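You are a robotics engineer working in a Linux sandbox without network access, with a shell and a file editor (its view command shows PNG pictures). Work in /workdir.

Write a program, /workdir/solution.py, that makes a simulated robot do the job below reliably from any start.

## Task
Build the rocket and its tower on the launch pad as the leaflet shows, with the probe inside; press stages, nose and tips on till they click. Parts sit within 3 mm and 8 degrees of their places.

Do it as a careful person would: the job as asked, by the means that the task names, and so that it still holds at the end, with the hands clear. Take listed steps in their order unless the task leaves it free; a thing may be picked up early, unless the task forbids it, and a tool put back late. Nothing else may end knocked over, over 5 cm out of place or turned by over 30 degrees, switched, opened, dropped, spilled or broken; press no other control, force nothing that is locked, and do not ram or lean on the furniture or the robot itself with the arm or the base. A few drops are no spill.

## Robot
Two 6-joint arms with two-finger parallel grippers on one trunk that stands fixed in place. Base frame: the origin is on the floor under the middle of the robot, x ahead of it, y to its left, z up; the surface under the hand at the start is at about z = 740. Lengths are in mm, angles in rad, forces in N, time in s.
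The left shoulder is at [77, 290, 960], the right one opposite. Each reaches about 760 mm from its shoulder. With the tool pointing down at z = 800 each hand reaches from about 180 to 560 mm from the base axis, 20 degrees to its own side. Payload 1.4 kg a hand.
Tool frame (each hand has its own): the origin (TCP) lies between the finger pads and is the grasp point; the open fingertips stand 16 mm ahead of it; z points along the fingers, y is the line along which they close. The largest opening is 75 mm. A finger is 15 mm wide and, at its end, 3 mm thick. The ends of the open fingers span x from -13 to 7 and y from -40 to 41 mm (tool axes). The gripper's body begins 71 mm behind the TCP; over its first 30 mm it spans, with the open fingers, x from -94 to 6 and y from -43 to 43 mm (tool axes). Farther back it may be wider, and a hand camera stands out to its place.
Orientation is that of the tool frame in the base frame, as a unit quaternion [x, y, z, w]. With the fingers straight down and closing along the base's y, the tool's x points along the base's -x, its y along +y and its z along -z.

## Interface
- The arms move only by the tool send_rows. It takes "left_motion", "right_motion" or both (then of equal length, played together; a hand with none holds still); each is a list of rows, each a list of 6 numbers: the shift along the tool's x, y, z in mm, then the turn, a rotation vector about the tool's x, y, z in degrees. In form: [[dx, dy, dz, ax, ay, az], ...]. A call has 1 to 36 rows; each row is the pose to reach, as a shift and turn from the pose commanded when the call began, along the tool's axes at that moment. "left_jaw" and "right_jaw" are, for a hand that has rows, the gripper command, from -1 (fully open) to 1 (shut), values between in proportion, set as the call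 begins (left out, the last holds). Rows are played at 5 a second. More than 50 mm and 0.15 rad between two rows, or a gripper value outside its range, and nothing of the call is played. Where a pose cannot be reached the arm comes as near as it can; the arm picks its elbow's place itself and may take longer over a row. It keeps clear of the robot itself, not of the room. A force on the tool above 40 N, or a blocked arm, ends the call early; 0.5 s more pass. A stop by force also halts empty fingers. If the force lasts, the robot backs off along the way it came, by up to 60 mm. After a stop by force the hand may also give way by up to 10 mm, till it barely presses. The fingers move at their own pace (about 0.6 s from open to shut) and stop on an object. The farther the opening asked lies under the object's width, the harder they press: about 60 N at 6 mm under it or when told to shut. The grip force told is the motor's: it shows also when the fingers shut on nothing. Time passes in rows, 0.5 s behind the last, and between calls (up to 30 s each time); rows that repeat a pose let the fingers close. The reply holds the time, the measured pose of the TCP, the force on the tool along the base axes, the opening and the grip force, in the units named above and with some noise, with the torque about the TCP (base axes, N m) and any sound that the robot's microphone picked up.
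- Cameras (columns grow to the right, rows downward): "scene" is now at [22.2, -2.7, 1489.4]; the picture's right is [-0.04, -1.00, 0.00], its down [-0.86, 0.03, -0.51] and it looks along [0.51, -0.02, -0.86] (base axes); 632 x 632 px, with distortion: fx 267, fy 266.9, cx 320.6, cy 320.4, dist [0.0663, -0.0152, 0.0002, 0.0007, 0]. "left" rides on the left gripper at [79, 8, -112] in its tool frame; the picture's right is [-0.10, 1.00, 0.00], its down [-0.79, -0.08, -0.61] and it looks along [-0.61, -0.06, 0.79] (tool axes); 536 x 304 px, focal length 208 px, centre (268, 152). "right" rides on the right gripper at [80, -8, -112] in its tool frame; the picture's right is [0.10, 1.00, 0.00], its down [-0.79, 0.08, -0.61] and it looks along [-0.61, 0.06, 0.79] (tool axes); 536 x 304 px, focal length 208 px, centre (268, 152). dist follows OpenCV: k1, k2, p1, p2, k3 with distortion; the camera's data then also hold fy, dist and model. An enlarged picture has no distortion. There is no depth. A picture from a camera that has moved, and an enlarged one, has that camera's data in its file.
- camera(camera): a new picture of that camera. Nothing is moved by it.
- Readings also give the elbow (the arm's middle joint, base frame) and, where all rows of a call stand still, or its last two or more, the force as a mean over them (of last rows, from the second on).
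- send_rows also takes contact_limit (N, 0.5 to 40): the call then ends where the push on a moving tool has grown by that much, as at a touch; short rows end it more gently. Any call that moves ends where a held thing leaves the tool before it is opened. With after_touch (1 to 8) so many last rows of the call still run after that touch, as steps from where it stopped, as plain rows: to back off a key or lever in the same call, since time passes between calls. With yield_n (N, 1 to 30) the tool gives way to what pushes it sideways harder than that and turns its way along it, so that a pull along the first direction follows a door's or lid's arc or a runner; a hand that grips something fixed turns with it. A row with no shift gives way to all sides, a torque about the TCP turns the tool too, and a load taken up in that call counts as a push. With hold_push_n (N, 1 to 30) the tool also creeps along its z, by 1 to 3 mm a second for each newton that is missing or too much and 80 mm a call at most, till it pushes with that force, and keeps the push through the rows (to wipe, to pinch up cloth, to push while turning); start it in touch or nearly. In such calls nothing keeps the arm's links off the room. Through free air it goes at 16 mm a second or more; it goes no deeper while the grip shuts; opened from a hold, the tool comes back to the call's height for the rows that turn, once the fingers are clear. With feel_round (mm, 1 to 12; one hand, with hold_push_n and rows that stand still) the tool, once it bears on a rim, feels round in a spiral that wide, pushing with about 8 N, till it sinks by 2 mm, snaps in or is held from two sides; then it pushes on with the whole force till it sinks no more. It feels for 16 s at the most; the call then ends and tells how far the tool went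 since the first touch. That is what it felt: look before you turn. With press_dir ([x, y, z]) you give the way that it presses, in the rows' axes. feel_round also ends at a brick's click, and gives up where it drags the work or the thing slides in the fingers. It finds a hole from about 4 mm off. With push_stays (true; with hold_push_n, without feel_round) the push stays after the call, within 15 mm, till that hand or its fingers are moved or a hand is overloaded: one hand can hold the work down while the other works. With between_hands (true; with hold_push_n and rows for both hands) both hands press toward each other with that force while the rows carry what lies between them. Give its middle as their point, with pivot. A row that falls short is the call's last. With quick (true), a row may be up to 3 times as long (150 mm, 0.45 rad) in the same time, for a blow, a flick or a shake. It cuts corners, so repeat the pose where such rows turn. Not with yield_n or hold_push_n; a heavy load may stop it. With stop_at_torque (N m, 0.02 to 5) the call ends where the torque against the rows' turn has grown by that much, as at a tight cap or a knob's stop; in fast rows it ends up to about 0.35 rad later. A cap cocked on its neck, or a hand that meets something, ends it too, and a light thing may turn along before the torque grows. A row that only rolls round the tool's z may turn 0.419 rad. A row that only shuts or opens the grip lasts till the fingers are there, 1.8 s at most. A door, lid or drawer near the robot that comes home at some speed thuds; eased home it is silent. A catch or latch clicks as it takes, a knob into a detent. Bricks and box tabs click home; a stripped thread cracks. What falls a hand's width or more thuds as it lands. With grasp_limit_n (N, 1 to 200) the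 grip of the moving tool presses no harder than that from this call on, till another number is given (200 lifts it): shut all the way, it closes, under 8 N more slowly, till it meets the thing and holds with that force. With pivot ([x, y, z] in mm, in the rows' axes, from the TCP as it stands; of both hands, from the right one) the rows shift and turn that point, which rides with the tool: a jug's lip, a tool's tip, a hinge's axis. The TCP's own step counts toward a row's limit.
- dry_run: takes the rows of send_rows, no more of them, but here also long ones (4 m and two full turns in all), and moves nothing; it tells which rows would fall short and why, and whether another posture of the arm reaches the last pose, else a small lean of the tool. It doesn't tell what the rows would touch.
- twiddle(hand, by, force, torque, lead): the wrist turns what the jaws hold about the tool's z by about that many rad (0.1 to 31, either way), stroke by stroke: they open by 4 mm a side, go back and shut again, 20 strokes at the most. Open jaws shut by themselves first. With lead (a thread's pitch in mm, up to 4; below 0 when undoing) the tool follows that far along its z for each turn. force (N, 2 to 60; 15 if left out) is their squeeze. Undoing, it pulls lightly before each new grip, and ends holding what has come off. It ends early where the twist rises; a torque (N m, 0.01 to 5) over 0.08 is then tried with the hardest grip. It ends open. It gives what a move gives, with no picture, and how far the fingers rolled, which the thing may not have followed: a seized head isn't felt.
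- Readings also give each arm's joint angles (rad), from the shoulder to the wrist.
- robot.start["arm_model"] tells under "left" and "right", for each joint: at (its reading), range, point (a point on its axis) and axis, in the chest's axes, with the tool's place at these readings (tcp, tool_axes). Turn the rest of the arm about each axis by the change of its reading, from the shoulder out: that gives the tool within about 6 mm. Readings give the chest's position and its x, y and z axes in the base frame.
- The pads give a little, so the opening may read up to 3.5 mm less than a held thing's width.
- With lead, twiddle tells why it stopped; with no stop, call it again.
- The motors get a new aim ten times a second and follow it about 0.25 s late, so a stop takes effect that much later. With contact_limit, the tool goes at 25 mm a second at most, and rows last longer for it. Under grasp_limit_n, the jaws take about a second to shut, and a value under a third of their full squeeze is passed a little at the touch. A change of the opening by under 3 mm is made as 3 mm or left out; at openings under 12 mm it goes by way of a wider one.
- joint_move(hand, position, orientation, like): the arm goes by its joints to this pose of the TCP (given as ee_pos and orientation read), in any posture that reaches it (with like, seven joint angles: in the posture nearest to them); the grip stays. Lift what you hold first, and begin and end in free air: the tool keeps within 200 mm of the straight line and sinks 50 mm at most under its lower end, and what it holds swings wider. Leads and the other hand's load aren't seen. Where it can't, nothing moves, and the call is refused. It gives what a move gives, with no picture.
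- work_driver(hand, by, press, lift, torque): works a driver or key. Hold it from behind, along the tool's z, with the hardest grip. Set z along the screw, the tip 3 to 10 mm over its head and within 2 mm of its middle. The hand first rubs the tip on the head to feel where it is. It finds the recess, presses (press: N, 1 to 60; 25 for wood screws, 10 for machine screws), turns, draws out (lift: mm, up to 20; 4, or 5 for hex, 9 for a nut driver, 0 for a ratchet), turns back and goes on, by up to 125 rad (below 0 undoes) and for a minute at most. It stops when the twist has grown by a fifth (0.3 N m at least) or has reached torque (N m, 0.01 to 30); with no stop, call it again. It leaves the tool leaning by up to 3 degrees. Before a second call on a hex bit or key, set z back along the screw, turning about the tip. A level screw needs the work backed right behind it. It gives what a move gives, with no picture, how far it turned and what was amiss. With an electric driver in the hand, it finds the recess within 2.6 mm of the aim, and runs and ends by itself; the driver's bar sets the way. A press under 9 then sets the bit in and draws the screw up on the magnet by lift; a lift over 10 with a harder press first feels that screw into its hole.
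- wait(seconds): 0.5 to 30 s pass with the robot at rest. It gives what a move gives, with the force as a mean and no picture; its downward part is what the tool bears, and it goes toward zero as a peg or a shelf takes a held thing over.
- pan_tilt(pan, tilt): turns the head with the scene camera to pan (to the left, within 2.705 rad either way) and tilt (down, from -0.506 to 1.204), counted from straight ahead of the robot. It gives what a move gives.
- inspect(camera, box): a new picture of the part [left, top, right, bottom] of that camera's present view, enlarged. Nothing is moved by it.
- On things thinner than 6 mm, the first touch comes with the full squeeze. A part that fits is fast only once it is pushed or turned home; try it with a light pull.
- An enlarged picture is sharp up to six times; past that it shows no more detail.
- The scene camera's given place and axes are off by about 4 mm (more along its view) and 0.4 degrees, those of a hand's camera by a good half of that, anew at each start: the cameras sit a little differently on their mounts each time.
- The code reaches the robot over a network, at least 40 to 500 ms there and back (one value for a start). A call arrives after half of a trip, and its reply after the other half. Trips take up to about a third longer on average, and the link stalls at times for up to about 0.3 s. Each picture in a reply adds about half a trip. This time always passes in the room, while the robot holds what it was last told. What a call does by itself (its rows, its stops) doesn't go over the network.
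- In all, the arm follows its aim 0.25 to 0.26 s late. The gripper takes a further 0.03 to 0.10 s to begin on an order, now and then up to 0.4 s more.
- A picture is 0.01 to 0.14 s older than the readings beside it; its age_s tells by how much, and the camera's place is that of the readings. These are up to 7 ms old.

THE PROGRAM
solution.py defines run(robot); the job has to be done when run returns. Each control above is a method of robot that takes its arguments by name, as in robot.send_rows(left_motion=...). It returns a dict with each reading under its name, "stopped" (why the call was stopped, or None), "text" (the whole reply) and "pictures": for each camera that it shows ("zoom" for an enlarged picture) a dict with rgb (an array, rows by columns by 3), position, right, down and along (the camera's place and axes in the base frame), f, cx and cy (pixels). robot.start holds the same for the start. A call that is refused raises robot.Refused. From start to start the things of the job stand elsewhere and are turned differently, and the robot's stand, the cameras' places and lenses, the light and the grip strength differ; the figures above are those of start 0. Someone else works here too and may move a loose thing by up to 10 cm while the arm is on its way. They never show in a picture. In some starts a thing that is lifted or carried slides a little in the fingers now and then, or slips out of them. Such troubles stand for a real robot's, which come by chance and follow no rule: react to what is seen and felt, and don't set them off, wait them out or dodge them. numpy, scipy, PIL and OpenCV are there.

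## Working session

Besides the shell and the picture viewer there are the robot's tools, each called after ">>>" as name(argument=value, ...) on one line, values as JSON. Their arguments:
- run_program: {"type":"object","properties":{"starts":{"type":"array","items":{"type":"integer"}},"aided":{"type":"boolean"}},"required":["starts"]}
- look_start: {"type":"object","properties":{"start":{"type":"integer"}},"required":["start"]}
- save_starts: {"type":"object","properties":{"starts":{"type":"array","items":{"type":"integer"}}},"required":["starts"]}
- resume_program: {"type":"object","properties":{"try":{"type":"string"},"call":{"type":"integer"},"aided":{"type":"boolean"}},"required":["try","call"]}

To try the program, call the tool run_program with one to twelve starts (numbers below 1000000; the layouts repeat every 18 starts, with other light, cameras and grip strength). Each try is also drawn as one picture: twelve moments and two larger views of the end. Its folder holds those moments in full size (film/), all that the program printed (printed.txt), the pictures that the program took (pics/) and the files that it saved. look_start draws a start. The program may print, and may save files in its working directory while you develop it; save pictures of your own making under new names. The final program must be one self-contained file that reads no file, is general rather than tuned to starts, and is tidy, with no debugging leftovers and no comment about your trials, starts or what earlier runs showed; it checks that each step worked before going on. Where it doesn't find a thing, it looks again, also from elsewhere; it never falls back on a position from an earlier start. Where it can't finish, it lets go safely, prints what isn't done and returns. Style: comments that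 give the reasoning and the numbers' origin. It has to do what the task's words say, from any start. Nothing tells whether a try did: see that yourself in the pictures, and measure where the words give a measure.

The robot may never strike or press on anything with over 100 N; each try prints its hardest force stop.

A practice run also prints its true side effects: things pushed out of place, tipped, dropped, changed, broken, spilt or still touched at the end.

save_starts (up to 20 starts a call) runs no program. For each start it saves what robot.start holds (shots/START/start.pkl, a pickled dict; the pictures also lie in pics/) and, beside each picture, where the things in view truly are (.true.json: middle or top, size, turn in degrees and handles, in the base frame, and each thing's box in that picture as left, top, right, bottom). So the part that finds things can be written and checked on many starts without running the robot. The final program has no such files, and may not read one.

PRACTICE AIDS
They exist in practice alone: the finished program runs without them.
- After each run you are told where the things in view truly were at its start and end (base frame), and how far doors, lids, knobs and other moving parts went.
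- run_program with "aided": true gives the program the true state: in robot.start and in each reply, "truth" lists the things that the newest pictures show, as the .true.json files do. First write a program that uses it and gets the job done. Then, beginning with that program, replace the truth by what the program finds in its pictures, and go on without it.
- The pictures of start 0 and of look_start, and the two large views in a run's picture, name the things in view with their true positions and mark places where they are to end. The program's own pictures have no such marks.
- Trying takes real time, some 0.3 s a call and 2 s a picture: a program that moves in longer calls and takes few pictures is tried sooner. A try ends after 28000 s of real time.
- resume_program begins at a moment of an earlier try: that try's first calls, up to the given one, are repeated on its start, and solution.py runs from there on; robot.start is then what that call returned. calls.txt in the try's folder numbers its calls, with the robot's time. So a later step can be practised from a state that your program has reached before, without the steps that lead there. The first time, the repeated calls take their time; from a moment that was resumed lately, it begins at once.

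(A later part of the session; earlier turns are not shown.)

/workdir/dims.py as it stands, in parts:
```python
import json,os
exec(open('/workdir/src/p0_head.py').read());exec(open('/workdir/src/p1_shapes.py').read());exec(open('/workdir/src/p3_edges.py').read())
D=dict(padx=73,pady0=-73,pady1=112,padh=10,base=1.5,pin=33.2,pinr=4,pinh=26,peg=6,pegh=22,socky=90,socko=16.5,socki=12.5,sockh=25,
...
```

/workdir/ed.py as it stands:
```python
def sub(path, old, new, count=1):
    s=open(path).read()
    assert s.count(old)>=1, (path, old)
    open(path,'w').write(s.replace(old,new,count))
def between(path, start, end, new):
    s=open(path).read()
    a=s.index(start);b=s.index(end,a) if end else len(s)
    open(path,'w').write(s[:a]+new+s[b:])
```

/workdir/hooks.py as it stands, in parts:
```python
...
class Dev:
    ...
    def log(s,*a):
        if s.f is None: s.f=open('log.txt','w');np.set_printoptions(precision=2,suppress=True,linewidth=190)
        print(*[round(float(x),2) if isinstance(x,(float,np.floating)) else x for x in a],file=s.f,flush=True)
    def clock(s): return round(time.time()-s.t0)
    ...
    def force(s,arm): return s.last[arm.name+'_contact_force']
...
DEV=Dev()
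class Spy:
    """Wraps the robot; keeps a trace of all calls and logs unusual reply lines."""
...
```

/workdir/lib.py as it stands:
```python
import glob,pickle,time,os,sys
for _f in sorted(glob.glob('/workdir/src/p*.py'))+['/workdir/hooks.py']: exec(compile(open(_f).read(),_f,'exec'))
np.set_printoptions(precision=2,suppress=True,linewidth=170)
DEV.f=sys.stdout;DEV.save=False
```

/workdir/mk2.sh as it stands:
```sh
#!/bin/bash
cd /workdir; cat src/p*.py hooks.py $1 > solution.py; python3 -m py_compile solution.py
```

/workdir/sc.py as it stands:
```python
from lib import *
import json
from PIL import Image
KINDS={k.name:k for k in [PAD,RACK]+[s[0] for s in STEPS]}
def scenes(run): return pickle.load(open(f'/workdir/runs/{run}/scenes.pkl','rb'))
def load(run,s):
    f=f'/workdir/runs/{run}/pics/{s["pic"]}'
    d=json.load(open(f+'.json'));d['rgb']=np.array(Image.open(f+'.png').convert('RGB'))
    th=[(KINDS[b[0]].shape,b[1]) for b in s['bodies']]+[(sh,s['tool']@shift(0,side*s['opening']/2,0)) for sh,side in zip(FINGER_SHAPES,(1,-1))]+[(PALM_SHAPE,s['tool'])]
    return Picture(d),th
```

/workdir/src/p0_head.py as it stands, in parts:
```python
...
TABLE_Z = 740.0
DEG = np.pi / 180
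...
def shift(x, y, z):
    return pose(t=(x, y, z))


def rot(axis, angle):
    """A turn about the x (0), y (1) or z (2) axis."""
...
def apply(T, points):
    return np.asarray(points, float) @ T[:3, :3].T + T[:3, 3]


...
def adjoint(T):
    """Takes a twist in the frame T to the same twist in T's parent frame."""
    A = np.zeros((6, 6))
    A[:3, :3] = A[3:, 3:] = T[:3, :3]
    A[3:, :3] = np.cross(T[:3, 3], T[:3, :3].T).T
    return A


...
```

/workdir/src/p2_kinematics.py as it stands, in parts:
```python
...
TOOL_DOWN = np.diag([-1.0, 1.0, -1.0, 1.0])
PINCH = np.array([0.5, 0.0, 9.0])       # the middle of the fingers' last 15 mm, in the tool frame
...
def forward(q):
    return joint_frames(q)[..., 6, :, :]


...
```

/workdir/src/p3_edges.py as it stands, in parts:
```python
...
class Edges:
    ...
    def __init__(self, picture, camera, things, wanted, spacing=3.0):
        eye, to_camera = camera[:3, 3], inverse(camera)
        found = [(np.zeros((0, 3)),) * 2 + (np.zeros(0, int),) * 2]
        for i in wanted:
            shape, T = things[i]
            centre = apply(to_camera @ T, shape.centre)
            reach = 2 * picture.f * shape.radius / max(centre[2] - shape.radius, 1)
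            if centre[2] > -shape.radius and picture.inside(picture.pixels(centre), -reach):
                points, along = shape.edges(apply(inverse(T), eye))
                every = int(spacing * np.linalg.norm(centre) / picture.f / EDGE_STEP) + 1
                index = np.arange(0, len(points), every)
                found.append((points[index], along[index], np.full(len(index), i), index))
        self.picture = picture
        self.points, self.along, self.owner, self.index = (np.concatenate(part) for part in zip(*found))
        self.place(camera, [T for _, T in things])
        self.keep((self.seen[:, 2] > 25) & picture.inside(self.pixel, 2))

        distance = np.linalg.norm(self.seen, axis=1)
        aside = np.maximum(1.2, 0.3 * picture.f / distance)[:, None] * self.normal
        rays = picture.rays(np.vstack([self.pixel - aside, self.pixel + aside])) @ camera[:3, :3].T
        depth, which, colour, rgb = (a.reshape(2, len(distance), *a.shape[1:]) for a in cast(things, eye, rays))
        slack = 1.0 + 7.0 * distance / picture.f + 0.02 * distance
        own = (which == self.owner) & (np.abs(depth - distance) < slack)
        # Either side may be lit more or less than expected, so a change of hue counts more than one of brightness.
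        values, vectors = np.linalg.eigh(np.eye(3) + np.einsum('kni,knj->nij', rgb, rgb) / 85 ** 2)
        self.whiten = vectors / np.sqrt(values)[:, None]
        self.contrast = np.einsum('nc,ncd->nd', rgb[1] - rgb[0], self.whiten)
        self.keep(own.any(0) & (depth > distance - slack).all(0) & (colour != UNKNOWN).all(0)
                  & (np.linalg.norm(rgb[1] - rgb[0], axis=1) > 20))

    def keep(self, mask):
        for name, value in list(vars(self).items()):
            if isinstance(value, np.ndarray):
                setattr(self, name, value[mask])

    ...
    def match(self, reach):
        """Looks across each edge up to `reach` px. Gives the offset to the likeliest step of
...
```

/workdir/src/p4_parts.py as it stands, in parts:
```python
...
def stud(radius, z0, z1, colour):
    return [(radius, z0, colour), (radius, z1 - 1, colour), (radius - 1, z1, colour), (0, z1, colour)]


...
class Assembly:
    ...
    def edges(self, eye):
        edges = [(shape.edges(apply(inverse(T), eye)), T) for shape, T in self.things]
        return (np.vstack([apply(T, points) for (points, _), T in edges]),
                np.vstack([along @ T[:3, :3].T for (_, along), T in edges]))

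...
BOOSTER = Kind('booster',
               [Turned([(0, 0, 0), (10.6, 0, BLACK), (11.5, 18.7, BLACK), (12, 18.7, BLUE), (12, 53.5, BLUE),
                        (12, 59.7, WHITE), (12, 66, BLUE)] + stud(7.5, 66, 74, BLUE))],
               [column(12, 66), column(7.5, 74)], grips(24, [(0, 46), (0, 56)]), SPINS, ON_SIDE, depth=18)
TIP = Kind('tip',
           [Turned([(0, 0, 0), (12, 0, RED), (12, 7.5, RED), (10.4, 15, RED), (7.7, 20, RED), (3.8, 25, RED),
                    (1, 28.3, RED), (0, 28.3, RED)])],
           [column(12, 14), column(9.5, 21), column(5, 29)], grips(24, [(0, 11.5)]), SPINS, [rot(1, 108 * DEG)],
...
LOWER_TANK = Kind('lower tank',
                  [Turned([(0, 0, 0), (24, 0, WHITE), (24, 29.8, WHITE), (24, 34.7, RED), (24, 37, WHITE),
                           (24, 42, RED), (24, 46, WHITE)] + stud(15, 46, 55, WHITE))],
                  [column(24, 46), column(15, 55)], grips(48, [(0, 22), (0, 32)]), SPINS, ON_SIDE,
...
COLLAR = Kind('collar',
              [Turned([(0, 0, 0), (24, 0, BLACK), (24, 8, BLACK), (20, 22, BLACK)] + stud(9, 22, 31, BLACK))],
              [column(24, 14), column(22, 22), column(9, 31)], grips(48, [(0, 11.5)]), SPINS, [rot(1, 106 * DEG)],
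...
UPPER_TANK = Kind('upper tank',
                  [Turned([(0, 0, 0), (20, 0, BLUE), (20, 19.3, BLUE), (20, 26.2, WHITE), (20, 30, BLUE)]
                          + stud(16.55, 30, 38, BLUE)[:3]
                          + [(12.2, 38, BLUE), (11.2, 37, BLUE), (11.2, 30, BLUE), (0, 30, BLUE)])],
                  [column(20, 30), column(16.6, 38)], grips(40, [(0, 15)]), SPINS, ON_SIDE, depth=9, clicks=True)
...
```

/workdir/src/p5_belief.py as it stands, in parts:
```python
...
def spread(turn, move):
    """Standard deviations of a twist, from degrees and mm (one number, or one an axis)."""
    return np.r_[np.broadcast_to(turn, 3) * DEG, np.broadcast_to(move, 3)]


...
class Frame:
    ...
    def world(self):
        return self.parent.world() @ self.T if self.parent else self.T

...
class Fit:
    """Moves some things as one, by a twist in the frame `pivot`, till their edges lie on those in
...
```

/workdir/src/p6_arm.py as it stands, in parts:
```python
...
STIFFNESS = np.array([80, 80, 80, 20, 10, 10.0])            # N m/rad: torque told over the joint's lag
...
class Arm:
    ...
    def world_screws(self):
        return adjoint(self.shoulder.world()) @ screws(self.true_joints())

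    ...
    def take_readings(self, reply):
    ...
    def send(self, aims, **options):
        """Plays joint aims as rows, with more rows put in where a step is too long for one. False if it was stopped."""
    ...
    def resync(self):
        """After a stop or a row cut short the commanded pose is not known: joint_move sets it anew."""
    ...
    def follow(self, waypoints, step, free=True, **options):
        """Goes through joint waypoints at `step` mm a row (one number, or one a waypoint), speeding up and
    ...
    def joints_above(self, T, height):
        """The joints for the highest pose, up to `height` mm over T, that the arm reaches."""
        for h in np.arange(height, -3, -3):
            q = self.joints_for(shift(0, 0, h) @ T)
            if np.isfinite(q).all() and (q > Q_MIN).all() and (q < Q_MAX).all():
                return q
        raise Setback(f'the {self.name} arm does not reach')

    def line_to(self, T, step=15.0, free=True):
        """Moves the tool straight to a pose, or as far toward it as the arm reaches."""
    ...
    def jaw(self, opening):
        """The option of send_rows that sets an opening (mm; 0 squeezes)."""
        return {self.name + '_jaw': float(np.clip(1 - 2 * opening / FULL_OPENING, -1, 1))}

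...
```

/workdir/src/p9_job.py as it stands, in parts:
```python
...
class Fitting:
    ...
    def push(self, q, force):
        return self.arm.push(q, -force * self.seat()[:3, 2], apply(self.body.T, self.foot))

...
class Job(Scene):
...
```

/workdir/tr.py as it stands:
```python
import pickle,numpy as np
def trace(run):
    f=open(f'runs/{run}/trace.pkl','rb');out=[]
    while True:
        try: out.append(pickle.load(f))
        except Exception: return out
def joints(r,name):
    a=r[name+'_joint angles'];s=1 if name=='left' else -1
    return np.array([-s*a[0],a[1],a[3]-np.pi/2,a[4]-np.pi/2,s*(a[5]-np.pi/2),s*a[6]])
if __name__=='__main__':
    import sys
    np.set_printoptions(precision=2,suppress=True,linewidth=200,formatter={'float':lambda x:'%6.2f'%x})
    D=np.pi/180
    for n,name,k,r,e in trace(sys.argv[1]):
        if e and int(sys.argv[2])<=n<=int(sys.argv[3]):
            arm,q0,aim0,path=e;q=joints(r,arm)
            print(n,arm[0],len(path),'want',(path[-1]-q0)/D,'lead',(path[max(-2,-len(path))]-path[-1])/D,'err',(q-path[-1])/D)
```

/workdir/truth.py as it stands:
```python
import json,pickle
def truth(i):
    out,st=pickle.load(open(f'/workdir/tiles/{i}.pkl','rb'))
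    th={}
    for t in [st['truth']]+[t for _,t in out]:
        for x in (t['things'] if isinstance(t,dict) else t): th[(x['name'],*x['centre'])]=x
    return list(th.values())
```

```bash
cd /workdir && sleep 100; cat tmp/rp2.txt | tail -2; OMP_NUM_THREADS=1 python3 turnfit.py 022_start1,022_start2,022_start3 "upper tank" booster "lower tank" collar tip
```

```text
Not done: booster, tip, tip, tip, tip, lower tank, collar, upper tank, probe, nose, tower, tower arm
022_start2 150
upper tank 39 met 0.4
upper tank 39 met 0.43
upper tank 39 met 0.44
   r   0.0 ->   0.00 +-0.70   z   0.0 ->   0.00 +-0.70
   r  20.0 ->  19.99 +-0.02   z   0.0 ->   0.00 +-0.01
   r  20.0 ->  20.01 +-0.02   z  19.3 ->  19.87 +-0.05
   r  20.0 ->  20.00 +-0.02   z  26.2 ->  25.32 +-0.14
   r  20.0 ->  20.00 +-0.02   z  30.0 ->  30.09 +-0.07
   r  16.6 ->  16.43 +-0.12   z  30.0 ->  30.09 +-0.10
   r  16.6 ->  16.48 +-0.05   z  37.0 ->  36.94 +-0.08
   r  15.6 ->  15.34 +-0.07   z  38.0 ->  38.13 +-0.08
   r  12.2 ->  12.42 +-0.30   z  38.0 ->  38.13 +-0.23
   r  11.2 ->  11.37 +-0.15   z  37.0 ->  36.69 +-0.19
   r  11.2 ->  11.23 +-0.66   z  30.0 ->  30.03 +-0.59
   r   0.0 ->   0.00 +-0.70   z  30.0 ->  30.03 +-0.70
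booster 31 met 0.62
booster 31 met 0.63
booster 31 met 0.63
   r   0.0 ->   0.00 +-0.70   z   0.0 ->  -0.00 +-0.70
   r  10.6 ->  10.86 +-0.07   z   0.0 ->  -0.00 +-0.01
   r  11.5 ->  10.96 +-0.12   z  18.7 ->  18.86 +-0.49
   r  12.0 ->  11.99 +-0.02   z  18.7 ->  18.86 +-0.13
   r  12.0 ->  12.00 +-0.02   z  53.5 ->  53.95 +-0.16
   r  12.0 ->  12.00 +-0.02   z  59.7 ->  59.38 +-0.17
   r  12.0 ->  12.00 +-0.02   z  66.0 ->  66.29 +-0.16
   r   7.5 ->   7.42 +-0.22   z  66.0 ->  66.29 +-0.26
   r   7.5 ->   7.46 +-0.07   z  73.0 ->  73.17 +-0.18
   r   6.5 ->   6.41 +-0.15   z  74.0 ->  74.29 +-0.18
   r   0.0 ->   0.00 +-0.70   z  74.0 ->  74.29 +-0.70
lower tank 14 met 0.73
lower tank 14 met 0.74
lower tank 14 met 0.75
   r   0.0 ->   0.00 +-0.70   z   0.0 ->   0.00 +-0.70
   r  24.0 ->  24.01 +-0.02   z   0.0 ->   0.00 +-0.01
   r  24.0 ->  24.00 +-0.02   z  29.8 ->  30.09 +-0.11
   r  24.0 ->  24.00 +-0.02   z  34.7 ->  34.93 +-0.11
   r  24.0 ->  24.00 +-0.02   z  37.0 ->  37.07 +-0.11
   r  24.0 ->  24.00 +-0.02   z  42.0 ->  41.92 +-0.12
   r  24.0 ->  24.00 +-0.02   z  46.0 ->  45.96 +-0.12
   r  15.0 ->  14.73 +-0.11   z  46.0 ->  45.96 +-0.14
   r  15.0 ->  14.96 +-0.10   z  54.0 ->  53.77 +-0.14
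   r  14.0 ->  13.77 +-0.10   z  55.0 ->  54.94 +-0.12
   r   0.0 ->   0.00 +-0.70   z  55.0 ->  54.94 +-0.70
collar 14 met 0.83
collar 14 met 0.83
collar 14 met 0.84
   r   0.0 ->   0.00 +-0.70   z   0.0 ->  -0.00 +-0.70
   r  24.0 ->  24.00 +-0.02   z   0.0 ->  -0.00 +-0.01
   r  24.0 ->  24.00 +-0.02   z   8.0 ->   8.18 +-0.66
   r  20.0 ->  20.07 +-0.06   z  22.0 ->  22.10 +-0.09
   r   9.0 ->   8.92 +-0.06   z  22.0 ->  22.10 +-0.11
   r   9.0 ->   8.91 +-0.06   z  30.0 ->  29.87 +-0.11
   r   8.0 ->   7.87 +-0.16   z  31.0 ->  31.09 +-0.15
   r   0.0 ->   0.00 +-0.70   z  31.0 ->  31.09 +-0.70
tip 37 met 0.85
tip 37 met 0.85
tip 37 met 0.83
   r   0.0 ->   0.00 +-0.70   z   0.0 ->  -0.00 +-0.70
   r  12.0 ->  11.99 +-0.02   z   0.0 ->  -0.00 +-0.01
   r  12.0 ->  12.00 +-0.02   z   7.5 ->   7.88 +-0.55
   r  10.4 ->  10.52 +-0.20   z  15.0 ->  14.33 +-0.46
   r   7.7 ->   7.95 +-0.18   z  20.0 ->  19.99 +-0.28
   r   3.8 ->   3.86 +-0.44   z  25.0 ->  25.05 +-0.55
   r   1.0 ->   1.40 +-0.16   z  28.3 ->  28.19 +-0.17
   r   0.0 ->   0.00 +-0.70   z  28.3 ->  28.19 +-0.70
```

```bash
cd /workdir && python3 - <<'E'
from ed import *
p='src/p4_parts.py'
sub(p,"""(10.6, 0, BLACK), (11.5, 18.7, BLACK), (12, 18.7, BLUE), (12, 53.5, BLUE),
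                        (12, 59.7, WHITE), (12, 66, BLUE)]""","""(10.9, 0, BLACK), (11, 18.8, BLACK), (12, 18.8, BLUE), (12, 53.9, BLUE),
                        (12, 59.1, WHITE), (12, 66, BLUE)]""")
sub(p,"""(24, 29.8, WHITE), (24, 34.7, RED), (24, 37, WHITE),
                           (24, 42, RED), (24, 46, WHITE)] + stud(15, 46, 55, WHITE)""","""(24, 30, WHITE), (24, 35, RED), (24, 37, WHITE),
                           (24, 42, RED), (24, 46, WHITE)] + stud(14.9, 46, 55, WHITE)""")
sub(p,"stud(9, 22, 31, BLACK)","stud(8.9, 22, 31, BLACK)")
sub(p,"(20, 19.3, BLUE), (20, 26.2, WHITE)","(20, 19.9, BLUE), (20, 25.1, WHITE)")
sub(p,"stud(16.55, 30, 38, BLUE)","stud(16.5, 30, 38, BLUE)")
sub(p,"[(12.2, 38, BLUE), (11.2, 37, BLUE), (11.2, 30, BLUE), (0, 30, BLUE)]","[(12.4, 38, BLUE), (11.4, 37, BLUE), (11.4, 30, BLUE), (0, 30, BLUE)]")
sub(p,"(12, 7.5, RED), (10.4, 15, RED), (7.7, 20, RED), (3.8, 25, RED),\n                    (1, 28.3, RED), (0, 28.3, RED)","(12, 8, RED), (10.5, 14.4, RED), (7.9, 20, RED), (3.9, 25, RED),\n                    (1.3, 28.2, RED), (0, 28.2, RED)")
p='src/p3_edges.py'
sub(p,"""        self.keep(own.any(0) &""","""        self.crease = colour[0] == colour[1]  # dev
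        self.gap = np.minimum(depth.max(0) - distance, 999)  # dev
        self.table = (which < 0).any(0)  # dev
        self.keep(own.any(0) &""")
E
cat > t36.py <<'E'
from sc import *
rng=np.random.default_rng(0);out=[]
def stats(p,cam,th,i,sig):
    pivot=shift(*apply(th[i][1],th[i][0].centre))
    f=Fit(p,cam,th,[i],pivot,np.diag(sig**2),rng)
    E=f.edges(3.0)
    if E is None or not f.count: return None
    r={}
    for reach in (2,3): r[reach]=E.match(reach)
    return dict(share=f.share,m=r,crease=E.crease,gap=E.gap,table=E.table,clear=np.linalg.norm(E.contrast,axis=1),ppm=p.f/np.linalg.norm(E.seen,axis=1),sur=f.surprise)
run=sys.argv[1]
for s in scenes(run)[::2]:
    p,th=load(run,s)
    idx=[i for i,b in enumerate(s['bodies']) if b[4] and b[4][0]>30]
    idx=[i for i in idx if not s['bodies'][i][2] and 'zoom' in s['pic']]+list(rng.permutation(idx)[:1])
    for i in set(idx):
        b=s['bodies'][i];sig=spread(1,1)
        row=dict(run=run,n=s['n'],pic=s['pic'],name=b[0],held=b[3],built=b[2],pos=stats(p,s['cam'],th,i,sig))
        for key,d in (('near',7),('far',45)):
            a=rng.uniform(0,7);t2=list(th);t2[i]=(th[i][0],shift(d*np.cos(a),d*np.sin(a),0)@th[i][1]);row[key]=stats(p,s['cam'],t2,i,sig)
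        t2=list(th);t2[i]=(th[i][0],shift(0,0,7)@th[i][1]);row['up']=stats(p,s['cam'],t2,i,sig)
        out.append(row)
pickle.dump(out,open(f'tmp/share_{run}.pkl','wb'))
E
export OMP_NUM_THREADS=1; time (python3 t36.py 022_start1 & python3 t36.py 022_start3; python3 t36.py 022_start2; wait)
```

```text
real	0m47.322s
user	1m13.369s
sys	0m3.564s
```

```bash
cd /workdir && cat > t37.py <<'E'
import pickle,numpy as np
np.set_printoptions(precision=2,suppress=True,linewidth=170)
R=sum((pickle.load(open(f'tmp/share_022_start{k}.pkl','rb')) for k in(1,2,3)),[])
R=[r for r in R if r['pos'] and r['pos']['share']>.1]
def share(d,wc=1,wf=1,smin=.2,mm=0,reach=2):
    if d is None: return np.nan
    off,st=d['m'][reach];w=np.minimum(d['clear'],50)*np.where(d['crease'],wc,1)*np.where(d['gap']>120,wf,1)
    return np.average((st>smin)&(abs(off)<np.maximum(1.3,mm*d['ppm'])),weights=w)
for kw in (dict(),dict(wc=.2),dict(wc=.2,wf=.4),dict(wc=.2,wf=.4,smin=.12),dict(wc=.2,wf=.4,smin=.12,mm=.35,reach=3),dict(wc=.2,wf=.4,smin=.08,mm=.35,reach=3),dict(wc=.2,wf=1,smin=.12,mm=.35,reach=3),dict(wc=.4,wf=.4,smin=.12,mm=.35,reach=3)):
    print(kw)
    for sel,nm in ((lambda r:not r['built'] and 'zoom' in r['pic'],'close'),(lambda r:r['built'] or 'zoom' not in r['pic'],'other')):
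      v={k:np.array([share(r[k],**kw) for r in R if sel(r)]) for k in('pos','near','up','far')}
      print('   ',nm,len(v['pos']),'pos',np.nanpercentile(v['pos'],[0,1,5,20,50]),*[f"{k} {np.nanpercentile(v[k],[50,80,95,99])}" for k in('near','up','far')])
kw=dict(wc=.2,wf=.4,smin=.12,mm=.35,reach=3)
for r in sorted(R,key=lambda r:share(r['pos'],**kw))[:16]: print(r['run'],r['n'],r['pic'],r['name'],r['held'],r['built'],len(r['pos']['gap']),round(share(r['pos'],**kw),2))
E
python3 t37.py
```

```text
{}
    close 191 pos [0.33 0.43 0.47 0.59 0.73] near [0.11 0.31 0.48 0.71] up [0.23 0.46 0.69 0.77] far [0.01 0.05 0.13 0.27]
    other 178 pos [0.34 0.36 0.51 0.65 0.81] near [0.27 0.56 0.78 0.89] up [0.34 0.55 0.79 0.92] far [0.01 0.07 0.19 0.57]
{'wc': 0.2}
    close 191 pos [0.35 0.49 0.53 0.63 0.79] near [0.11 0.35 0.49 0.76] up [0.24 0.47 0.71 0.79] far [0.01 0.05 0.13 0.31]
    other 178 pos [0.31 0.37 0.51 0.68 0.84] near [0.28 0.59 0.81 0.89] up [0.34 0.57 0.8  0.93] far [0.01 0.04 0.2  0.57]
{'wc': 0.2, 'wf': 0.4}
    close 191 pos [0.35 0.46 0.54 0.66 0.78] near [0.11 0.36 0.48 0.76] up [0.25 0.48 0.71 0.79] far [0.01 0.05 0.13 0.31]
    other 178 pos [0.21 0.37 0.49 0.67 0.84] near [0.28 0.59 0.79 0.9 ] up [0.35 0.59 0.79 0.93] far [0.01 0.05 0.2  0.57]
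{'wc': 0.2, 'wf': 0.4, 'smin': 0.12}
    close 191 pos [0.51 0.54 0.63 0.74 0.81] near [0.13 0.37 0.51 0.8 ] up [0.29 0.5  0.77 0.82] far [0.02 0.07 0.15 0.36]
    other 178 pos [0.21 0.38 0.57 0.71 0.86] near [0.3  0.61 0.81 0.91] up [0.37 0.61 0.8  0.93] far [0.02 0.08 0.25 0.57]
{'wc': 0.2, 'wf': 0.4, 'smin': 0.12, 'mm': 0.35, 'reach': 3}
    close 191 pos [0.51 0.55 0.64 0.74 0.81] near [0.14 0.39 0.54 0.8 ] up [0.29 0.52 0.8  0.84] far [0.02 0.07 0.16 0.37]
    other 178 pos [0.21 0.38 0.54 0.71 0.86] near [0.3  0.6  0.81 0.91] up [0.37 0.61 0.8  0.93] far [0.02 0.08 0.24 0.57]
{'wc': 0.2, 'wf': 0.4, 'smin': 0.08, 'mm': 0.35, 'reach': 3}
    close 191 pos [0.55 0.58 0.67 0.76 0.83] near [0.15 0.41 0.55 0.8 ] up [0.31 0.54 0.82 0.85] far [0.03 0.09 0.17 0.37]
    other 178 pos [0.21 0.38 0.54 0.73 0.88] near [0.32 0.62 0.81 0.91] up [0.39 0.62 0.8  0.93] far [0.03 0.08 0.28 0.57]
{'wc': 0.2, 'wf': 1, 'smin': 0.12, 'mm': 0.35, 'reach': 3}
    close 191 pos [0.51 0.55 0.62 0.72 0.84] near [0.14 0.4  0.52 0.8 ] up [0.28 0.55 0.77 0.84] far [0.02 0.07 0.15 0.39]
    other 178 pos [0.31 0.41 0.54 0.71 0.86] near [0.31 0.61 0.81 0.91] up [0.37 0.59 0.8  0.93] far [0.02 0.08 0.23 0.57]
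{'wc': 0.4, 'wf': 0.4, 'smin': 0.12, 'mm': 0.35, 'reach': 3}
    close 191 pos [0.5  0.54 0.63 0.71 0.81] near [0.13 0.39 0.54 0.78] up [0.29 0.52 0.79 0.84] far [0.02 0.07 0.16 0.35]
    other 178 pos [0.23 0.38 0.55 0.71 0.86] near [0.3  0.6  0.8  0.89] up [0.36 0.6  0.8  0.93] far [0.02 0.08 0.24 0.57]
022_start1 98 378_zoom fin False True 83 0.21
022_start2 56 250_right fin False True 58 0.34
022_start2 104 438_zoom fin False True 100 0.4
022_start3 178 686_left pad False True 105 0.41
022_start2 134 540_zoom booster False True 190 0.41
022_start2 46 195_zoom fin False True 120 0.43
022_start1 96 366_zoom fin False True 91 0.48
022_start1 200 719_left tower arm False False 195 0.49
022_start2 46 195_zoom fin True False 31 0.51
022_start2 114 469_zoom pad False True 274 0.53
022_start3 82 360_right tower arm False False 136 0.54
022_start1 198 716_left tower arm False False 169 0.55
022_start2 36 148_zoom fin False False 115 0.55
022_start2 38 152_zoom rack False False 321 0.55
022_start2 102 418_zoom fin False True 123 0.57
022_start3 174 677_left fin False True 44 0.58
```

```bash
cd /workdir && cat exp1.py; head -c 1500 t27.py; ls tiles | tr '\n' ' '; grep -n "Survey(" t2*.py t3*.py | cut -c1-120
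```

```text
def run(robot):
    job=Job(robot);job.survey();arm=job.arms[1];job.calibrate(arm);DEV.log('t',DEV.clock())
    def T_at(x,y,z,lean,turn=0):
        return shift(x,y,TABLE_Z+z)@rot(2,np.arctan2(y+300,x-60)+turn*DEG)@rot(1,-lean*DEG)@TOOL_DOWN@shift(*-PINCH)
    def low():
        c,r=hand_balls(arm.world()[None],arm.opening);z=c[0,:,2]-r-TABLE_Z
        T=arm.world()
        DEV.log('   lean',np.degrees(np.arccos(-T[2,2])),'lowest',z.min(),z.argmin(),'cam',z[-1],'tips',z[:3].min(),'pinch',apply(T,PINCH),'F',DEV.force(arm),DEV.last['right_moment'])
    for lean in (30,57,66,78,88):
        try:
            T=T_at(600,-520,0,lean);c,r=hand_balls(T[None],0);T=shift(0,0,-(c[0,:,2]-r-TABLE_Z).min())@T
            job.travel(arm,arm.joints_above(T,25),**arm.jaw(0));job.look_round(arm);DEV.log('probe',lean)
            for d in (6,0,-5,-10,-16,-22):
                arm.line_to(shift(0,0,d)@T,4.0,free=False);low()
            if lean==78: robot.inspect(camera='scene',box=[420,200,560,340])
            arm.line_to(shift(0,0,30)@T,10,free=False)
        except Setback as s: DEV.log(s)
    for x,lean in ((600,40),(420,25)):
        T=T_at(x,-480,9,lean);job.travel(arm,arm.joints_above(T,25));arm.line_to(shift(0,0,-4)@T,4,free=False);q=arm.q.copy();DEV.log('press',x,lean)
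        for f in (5,10,14,18,21,24,27,30,33,36,39):
            ok=arm.push(q,np.array([0,0,-f]),PINCH);DEV.log('  ',f,ok,DEV.force(arm),(arm.q-q)/DEG,'offset',np.linalg.norm((forward(arm.aim)-forward(arm.q))[:3,3]),(arm.aim-arm.q)/DEG)
            if not ok: break
        arm.push(arm.q,np.zeros(3),PINCH);arm.line_to(shift(0,0,40)@T,10,free=False)
    DEV.log('end',DEV.clock())
# layouts for offline planning: finder where it worked, truth for the rest
from lib import *
from truth import truth
from PIL import Image
N={'side booster':BOOSTER,'upper tank':UPPER_TANK,'lower tank':LOWER_TANK,'tapered collar':COLLAR,'space probe':PROBE,'rocket fin':FIN,'rocket tail':TAIL,'tower arm':TOWER_ARM,'launch tower':TOWER,'nose cone':NOSE}
R=Assembly([(RACK.shape,np.eye(4))]+[(FIN.shape,T) for T in RACK_SLOTS]);R.name='rack'
ALL=[PAD,R,TOWER,TAIL,LOWER_TANK,NOSE,UPPER_TANK,COLLAR,TOWER_ARM,PROBE]+4*[BOOSTER,TIP]
for i in map(int,sys.argv[1:]):
    out,st=pickle.load(open(f'tiles/{i}.pkl','rb'));t=time.time();tiles=[Picture(t) for t,_ in out]
    S=Survey(table_plan(tiles,tiles[0].given),np.random.default_rng(0));F=S.find(ALL);C=S.clutter()
    print(i,len(F),len(C),len(S.spots()),round(time.time()-t),flush=True)
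    pickle.dump(([(k.name,T) for k,T in F],C,S.spots()),open(f'tiles/found{i}.pkl','wb'))
    im=S.plan.rgb.clip(0,255).astype('u1')
    for x,y,a,hx,hy,r,top in C: cv2.polylines(im,[S.pixels(apply(on_table(x,y,a),[(hx,hy,0),(hx,-hy,0),(-hx,-hy,0),(-hx,hy,0)])).astype('i4')],True,(0,255,255),2)
    for p in S.pixels(S.spots()): cv2.circle(im,tuple(p.astype(int).tolist()),2,(0,255,0),-1)
    Image.fromarray(im).save(f'tmp/c{i}.png')
0.pkl 0.png 1.pkl 1.png 10.pkl 10.png 11.pkl 11.png 12.pkl 12.png 13.pkl 13.png 14.pkl 14.png 15.pkl 15.png 16.pkl 16.png 17.pkl 17.png 2.pkl 2.png 3.pkl 3.png 4.pkl 4.png 5.pkl 5.png 6.pkl 6.png 7.pkl 7.png 8.pkl 8.png 9.pkl 9.png found0.pkl found1.pkl found10.pkl found11.pkl found12.pkl found13.pkl found14.pkl found15.pkl found16.pkl found17.pkl found2.pkl found3.pkl found4.pkl found5.pkl found6.pkl found7.pkl found8.pkl found9.pkl t21.py:10:    p=table_plan([Picture(t) for t,_ in out]);S=Survey(p,p.given,np.random.default_rng(0))
t22.py:7:    p=table_plan([Picture(t) for t,_ in out]);S=Survey(p,p.given,np.random.default_rng(0))
t23.py:17:    p=table_plan([Picture(t) for t,_ in out]);S=Survey(p,p.given,np.random.default_rng(0))
t24.py:22:            S=Survey(p,p.given,rng);g=[(w,T) for w,T in S.guesses(NOSE) if np.linalg.norm(apply(T,NOSE.shape.c
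t26.py:6:    out,st=pickle.load(open(f'tiles/{i}.pkl','rb'));p=table_plan([Picture(t) for t,_ in out]);S=Survey(p,p.give
t27.py:10:    S=Survey(table_plan(tiles,tiles[0].given),np.random.default_rng(0));F=S.find(ALL);C=S.clutter()
```

```bash
cd /workdir && grep -h "press\|heard\|stopped" runs/022_start[13]/log.txt | grep -B2 "heard\|stopped" | cut -c1-150 | head -90
```

```text
    !! heard: snap
    press 12 [-0.62 -0.08  2.97] [-0.29 -0.43  3.41] F [0.1, 0.1, 15.3]
    press 15 [-0.47 -1.08  2.12] [-0.22 -0.56  3.42] F [-0.3, -0.4, 18.4]
    !! heard: snap
--
    press 15 [-0.41 -1.2   2.85] [ 0.43  0.36 -0.24] F [-0.1, -0.5, 18.7]
    press 18 [-0.94 -0.77  2.33] [ 0.29  0.3  -0.13] F [-1.3, -1.5, 20.5]
    !! heard: snap
    press 21 [-0.83 -1.35 -2.07] [ 0.36  0.18 -0.17] F [-1.0, -0.3, 21.9]
    !! heard: snap
--
    press 21 [-2.09 -0.46 -4.01] [ 0.98  0.14 -4.51] F [-1.5, -0.1, 23.4]
    press 24 [-3.19 -0.79 -5.44] [ 0.76  0.41 -4.52] F [-2.7, -1.0, 23.5]
    !! heard: snap
--
    press 18 [-1.65 -2.01 -5.27] [0.06 1.06 0.3 ] F [-1.5, 1.5, 17.0]
    press 21 [-2.87 -2.48 -6.4 ] [-0.1   0.95  0.12] F [-3.6, 3.4, 19.5]
    !! heard: snap
--
    press 24 [-2.26  2.   -3.92] [ 0.21 -0.52 -3.76] F [-4.3, -2.2, 24.6]
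    press 27 [-3.97  0.68 -9.71] [-0.13  0.1  -3.76] F [-2.9, -2.2, 27.7]
    !! heard: snap
    !! stopped in row 5 (right hand): the arm was blocked; the commanded pose is now the measured one
--
    press 15 [-0.53  0.7   1.03] [-0.19  0.17  1.62] F [-0.5, -0.3, 16.9]
    press 18 [-1.66  1.81  0.29] [-0.22  0.25  1.78] F [-3.3, -1.1, 18.2]
    !! heard: snap
--
    press 21 [-1.88 -0.92 -0.47] [-0.32  0.33  0.55] F [-0.8, -0.2, 22.1]
    press 24 [-3.66 -1.2  -2.13] [-0.49  0.56  0.6 ] F [-2.5, -0.8, 23.9]
    !! heard: snap
--
    press 18 [-1.63  1.05  1.7 ] [ 0.7   0.35 -3.34] F [0.2, -0.3, 19.2]
    press 21 [-2.45  0.05 -0.37] [ 0.65  0.45 -3.33] F [-0.1, -0.7, 22.3]
    !! heard: snap
--
    press 21 [-3.37 -0.83 -6.29] [-0.18 -0.03  2.14] F [-4.0, 3.6, 19.7]
    press 24 [-4.86  0.6  -9.12] [0.2  0.3  2.04] F [-3.3, 2.6, 23.2]
    !! heard: snap
    !! stopped in row 5 (left hand): the arm was blocked; the commanded pose is now the measured one
--
    press 18 [-0.95  0.73 -3.35] [-0.74  0.98  0.69] F [-1.9, -1.9, 16.9]
    press 21 [-1.02  1.27 -4.37] [-0.73  0.97  0.74] F [-4.0, -2.7, 21.3]
    !! heard: snap
```

```bash
cd /workdir && cat > exp5.py <<'E'
def run(robot):
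    robot=Spy(robot);job=Job(robot);arm=job.arms[1]
    def T_at(x,y,z,lean,turn=0):
        return shift(x,y,TABLE_Z+z)@rot(2,np.arctan2(y+300,x-60)+turn*DEG)@rot(1,-lean*DEG)@TOOL_DOWN@shift(*-PINCH)
    T=T_at(610,-480,9,40)
    arm.follow([arm.joints_above(T,170)],35.,**arm.jaw(0))
    arm.line_to(shift(0,0,30)@T);arm.line_to(shift(0,0,-14)@T,4,free=False)
    arm.push(arm.q,np.array([0,0,-6]),PINCH);arm.push(arm.q,np.array([0,0,-3]),PINCH)
    q=arm.q.copy()
    def aim(f):
        J=adjoint(shift(*-apply(arm.world(),PINCH)))@arm.world_screws();return q+J[3:].T@np.array([0,0,-f])/1000/STIFFNESS
    def rep(*a): DEV.log(*a,DEV.force(arm),'clock',DEV.last['clock'],'dq',(arm.q-q)/DEG,'lag',(arm.aim-arm.q)/DEG)
    for up,hold in ((3,1),(3,3),(6,1),(10,1)):
        for f in (30,35,39,44):
            arm.push(q,np.array([0,0,-18]),PINCH);rep('pre')
            a,b=arm.aim,aim(f)
            ok=arm.send([*np.linspace(a,b,up+1)[1:],*[b]*hold,*np.linspace(b,a,up+1)[1:]]);rep('jab',up,hold,f,ok)
            if not ok: break
    for f,n in ((22,10),(22,30)):
        arm.push(q,np.array([0,0,-f]),PINCH);rep('pre')
        R=(arm.base@forward(arm.aim))[:3,:3]
        try:
            r=robot.send_rows(right_motion=[[0]*6]*n,hold_push_n=30,press_dir=(R.T@[0,0,-1]).tolist());arm.take_readings(r);rep('hold_push',n);DEV.log(r['text'][-400:])
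            r=robot.send_rows(right_motion=[[0]*6]*n,hold_push_n=30,press_dir=(R.T@[0,0,-1]).tolist());arm.take_readings(r);rep('hold_push again',n)
        except robot.Refused as e: DEV.log('refused',e)
        arm.resync();rep('resynced')
    arm.push(arm.q,np.zeros(3),PINCH);arm.line_to(shift(0,0,40)@T,10,free=False)
    DEV.log('end',DEV.clock())
E
./mk2.sh exp5.py
```

```text
(no output)
```

>>> run_program(starts=[0], aided=true)

```text
start 0: the program ran to its end; ended at 78 s after 27 calls; force stops 0; side effects: none; picture: runs/023_start0/film.png
truly, at the start (base frame, mm): rocket tail middle [321.0, 264.0, 774.0], turned -50.0 degrees; rocket fin middle [381.0, 17.0, 766.0], turned -15.0 degrees; rocket fin middle [372.0, -18.0, 766.0], turned -15.0 degrees; rocket fin middle [363.0, -53.0, 766.0], turned -15.0 degrees; rocket fin middle [354.0, -88.0, 766.0], turned -15.0 degrees; space probe middle [571.0, 192.0, 755.0], turned 36.0 degrees; side booster middle [638.0, -51.0, 777.0], turned 109.0 degrees; side booster middle [394.0, -323.0, 777.0], turned -126.0 degrees; side booster middle [360.0, -242.0, 777.0], turned 161.0 degrees; side booster middle [346.0, -148.0, 777.0], turned -145.0 degrees; launch tower middle [558.0, 149.0, 817.0], turned -85.0 degrees; tower arm middle [683.0, 4.0, 746.0], turned 11.0 degrees; lower tank middle [483.0, 416.0, 767.0], turned 57.0 degrees; tapered collar middle [440.0, 100.0, 755.0], turned -103.0 degrees; upper tank middle [342.0, 87.0, 759.0], turned -152.0 degrees; nose cone middle [682.0, 130.0, 758.0], turned -60.0 degrees
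truly, at the end (base frame, mm): rocket tail middle [321.0, 264.0, 774.0], turned -50.0 degrees; rocket fin middle [381.0, 17.0, 766.0], turned -15.0 degrees; rocket fin middle [372.0, -18.0, 766.0], turned -15.0 degrees; rocket fin middle [363.0, -53.0, 766.0], turned -15.0 degrees; rocket fin middle [354.0, -88.0, 766.0], turned -15.0 degrees; space probe middle [571.0, 192.0, 755.0], turned 36.0 degrees; side booster middle [638.0, -51.0, 777.0], turned 109.0 degrees; side booster middle [394.0, -323.0, 777.0], turned -126.0 degrees; side booster middle [360.0, -242.0, 777.0], turned 161.0 degrees; side booster middle [346.0, -148.0, 777.0], turned -145.0 degrees; launch tower middle [558.0, 149.0, 817.0], turned -85.0 degrees; tower arm middle [683.0, 4.0, 746.0], turned 11.0 degrees; lower tank middle [483.0, 416.0, 767.0], turned 57.0 degrees; tapered collar middle [440.0, 100.0, 755.0], turned -103.0 degrees; upper tank middle [342.0, 87.0, 759.0], turned -152.0 degrees; nose cone middle [682.0, 130.0, 758.0], turned -60.0 degrees
```

```bash
cd /workdir && cut -c1-230 runs/023_start0/log.txt
```

```text
pre [-5.0, 1.2, 20.2] clock 21.5 dq [-0.02  0.24  0.49 -0.39 -0.02 -0.03] lag [0.02 6.93 3.81 6.79 0.02 0.03]
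    !! stopped in row 5 (right hand): the arm was blocked (hand on something outside); the commanded pose is now the measured one
jab 3 1 30 False [-3.8, 2.7, 4.4] clock 23.8 dq [ 0.06 -0.59  1.93 -2.68 -0.01 -0.  ] lag [-0.02  0.2   0.08  0.05  0.04  0.01]
pre [-4.5, 1.5, 19.2] clock 28.8 dq [ 0.03 -0.    1.3  -1.4  -0.   -0.07] lag [-0.03  7.18  3.02  8.07  0.01  0.07]
    !! stopped in row 5 (right hand): the arm was blocked (hand on something outside); the commanded pose is now the measured one
jab 3 3 30 False [-1.6, 0.8, 3.2] clock 31.1 dq [-0.03 -0.47  1.53 -2.2   0.04  0.03] lag [ 0.05  0.16  0.02  0.06 -0.04 -0.07]
pre [-7.1, 1.7, 19.1] clock 36.0 dq [-0.04 -0.07  1.57 -1.72  0.02 -0.06] lag [ 0.04  7.25  2.75  8.35 -0.02  0.06]
    !! stopped in row 8 (right hand): the arm was blocked (hand on something outside); the commanded pose is now the measured one
jab 6 1 30 False [-4.4, 1.6, 3.2] clock 38.8 dq [ 0.   -0.6   1.99 -2.77  0.06  0.02] lag [-0.02  0.17  0.04  0.12  0.09 -0.01]
pre [-6.9, 1.8, 19.0] clock 43.8 dq [-0.03 -0.04  1.46 -1.5   0.07 -0.01] lag [ 0.03  7.22  2.86  8.18 -0.07  0.01]
    !! stopped in row 11 (right hand): the arm was blocked (hand on something outside); the commanded pose is now the measured one
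jab 10 1 30 False [-3.1, 0.8, 3.2] clock 47.2 dq [-0.   -0.54  1.83 -2.57  0.11  0.01] lag [-0.03  0.15  0.11  0.07 -0.01  0.02]
pre [-8.1, 3.0, 24.1] clock 53.0 dq [-0.05  0.06  1.63 -1.65  0.13 -0.  ] lag [ 0.05  8.71  3.66  9.78 -0.15  0.01]
    !! stopped in row 10 (right hand): the arm was blocked (hand on something outside); the commanded pose is now the measured one
hold_push 10 [-4.7, 1.8, 7.2] clock 55.8 dq [-0.03  0.08  0.25 -0.38  0.13 -0.01] lag [ 0.03  8.7   5.03  8.51 -0.16  0.02]
 1.569, 0.0]
right_elbow: [289.9, -376.0, 1103.1]
right joints allow a turn about the tool's z of: [2.094, -2.094]
chest position: [-0.3, -0.0, 959.8]
chest axes: [[1.0, 0.0, 0.0003], [0.0, 1.0, -0.0002], [-0.0003, 0.0002, 1.0]]
head pan, tilt: [-0.038, 1.033]
stops so far: 5
stopped in row 10 (right hand): the arm was blocked (hand on something outside); the commanded pose is now the measured one
hold_push again 10 [-22.6, 6.7, 25.4] clock 58.3 dq [-0.03  2.81 -7.16  8.22  0.12 -0.02] lag [ 0.03  5.97 12.44 -0.09 -0.15  0.03]
resynced [-2.7, 1.0, 5.7] clock 59.2 dq [-0.01  2.41 -7.27  8.93  0.11 -0.02] lag [-0.03  0.4   0.11 -0.71  0.02 -0.  ]
pre [-7.1, 1.5, 24.8] clock 64.8 dq [-0.02  0.24  0.89 -0.89  0.16 -0.02] lag [ 0.02  8.54  4.29  7.71 -0.19  0.03]
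    !! stopped in row 12 (right hand): the arm was blocked (hand on something outside); the commanded pose is now the measured one
hold_push 30 [-4.5, 1.2, 7.2] clock 67.6 dq [-0.03 -0.02  0.58 -0.92  0.22  0.03] lag [ 0.03  8.81  4.6   7.74 -0.25 -0.02]
, 1.567, 0.0]
right_elbow: [288.9, -375.9, 1104.0]
right joints allow a turn about the tool's z of: [2.094, -2.094]
chest position: [-0.2, 0.0, 959.8]
chest axes: [[1.0, 0.0, 0.0003], [0.0, 1.0, -0.0002], [-0.0003, 0.0002, 1.0]]
head pan, tilt: [-0.038, 1.033]
stops so far: 6
stopped in row 12 (right hand): the arm was blocked (hand on something outside); the commanded pose is now the measured one
hold_push again 30 [-22.8, 7.8, 25.0] clock 74.2 dq [-0.06  2.65 -6.63  7.57  0.21  0.04] lag [ 0.06  6.14 11.81 -0.76 -0.24 -0.04]
resynced [-3.9, 2.2, 5.8] clock 75.0 dq [-0.07  2.2  -6.64  8.11  0.25 -0.02] lag [ 0.01  0.44  0.02 -0.54 -0.03  0.07]
end 41
```

```bash
cd /workdir && python3 - <<'E'
from lib import *
from tr import *
for run in ('022_start1','022_start3','023_start0'):
  for n,name,k,r,e in trace(run):
    if e and name=='send_rows':
        arm,q0,a0,path=e;lag=(path-q0)/DEG;i=np.abs(lag).max(1).argmax()
        off=np.linalg.norm((forward(path[i])-forward(q0))[:3,3])
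        F=np.linalg.norm(r[arm+'_contact_force'])
        if r['stopped'] or (F>22): print(run,n,len(path),lag[i],round(off),round(F),'end',(path[-1]-joints(r,arm))/DEG,(r['stopped'] or '')[:30])
E
```

```text
022_start1 533 5 [0.01 6.58 4.4  4.37 2.66 0.01] 94 23 end [ 0.    6.64  3.84  4.82  2.67 -0.13] 
022_start1 534 5 [ 0.    7.59  4.53  5.45  3.08 -0.12] 105 24 end [ 0.01  7.35  4.65  5.2   3.1  -0.12] 
022_start1 535 5 [-0.04  8.32  5.22  5.68  3.58 -0.1 ] 116 25 end [-0.1   7.88  4.86  5.5   3.67 -0.25] 
022_start1 569 5 [ 0.    8.76  4.52  6.78  0.01 -0.09] 128 23 end [-0.08  8.62  4.41  6.79  0.04 -0.13] 
022_start3 398 5 [ 0.1   8.66  4.09  5.79  0.17 -0.04] 124 23 end [ 0.09  8.64  3.92  5.82  0.18 -0.02] 
022_start3 399 5 [ 0.01  9.71  4.65  6.59  0.18 -0.05] 139 25 end [-0.13  9.54  4.39  6.43  0.22 -0.02] 
022_start3 400 5 [-0.08 10.65  5.08  7.04  0.27  0.01] 150 28 end [-0.01 10.06  4.99  7.01  0.27 -0.02] 
022_start3 401 5 [-0.05 11.18  5.61  7.47  0.23 -0.01] 159 8 end [ 0.12 11.72  5.91  8.29  0.46  0.03] stopped in row 5 (right hand):
022_start3 476 5 [0.01 7.38 4.4  2.55 0.02 0.02] 96 22 end [ 0.05  7.32  4.19  2.78  0.05 -0.01] 
022_start3 477 5 [ 0.09  8.31  4.78  3.14  0.1  -0.04] 108 24 end [ 0.06  8.32  4.52  3.18  0.09 -0.02] 
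022_start3 478 4 [ 0.05  9.27  5.08  3.5   0.14 -0.01] 118 26 end [ 0.08  8.78  4.88  4.08  0.13 -0.03] 
022_start3 510 4 [-0.04  6.92  4.45  2.16  0.49  0.14] 89 22 end [-0.01  6.87  4.    2.57  0.52  0.04] 
022_start3 511 4 [0.01 7.82 4.58 2.91 0.54 0.08] 98 24 end [-0.11  7.16  4.59  3.12  0.48  0.16] 
022_start3 542 5 [ 0.09  9.63  4.52  7.05 -6.2   0.3 ] 145 24 end [ 0.05  9.55  4.32  6.94 -6.22  0.36] 
022_start3 543 5 [ 0.09 10.64  4.96  7.56 -7.04  0.47] 158 4 end [-0.07 10.87  5.68  7.42 -7.49  0.65] stopped in row 5 (left hand): 
022_start3 578 5 [ 0.03  7.97  5.45  5.72  0.82 -0.16] 118 24 end [ 0.04  7.85  5.16  5.94  0.82 -0.17] 
023_start0 7 7 [ 0.02 11.66  6.61 10.95  0.03  0.03] 204 8 end [-0.03  7.52  2.32  9.03 -0.01 -0.01] stopped in row 5 (right hand):
023_start0 10 9 [-0.03 11.9   5.81 12.12 -0.    0.08] 204 9 end [-0.03  7.52  2.75  8.77  0.   -0.01] stopped in row 5 (right hand):
023_start0 13 13 [ 0.04 11.96  5.54 12.47 -0.02  0.06] 204 8 end [-0.03  7.64  2.34  9.3  -0.13 -0.01] stopped in row 8 (right hand):
023_start0 16 21 [ 0.03 11.93  5.64 12.21 -0.1   0.02] 203 9 end [ 0.03  7.52  2.4   9.18 -0.12 -0.01] stopped in row 11 (right hand)
023_start0 18 26 [ 0.    9.32  3.45 10.7  -0.14 -0.01] 158 26 end [ 0.03  8.71  3.59  9.72 -0.15 -0.01] 
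023_start0 22 25 [ 0.01  6.38 12.45 -2.11 -0.14  0.03] 154 26 end [ 0.03  8.55  4.29  7.72 -0.15 -0.  ] 
```

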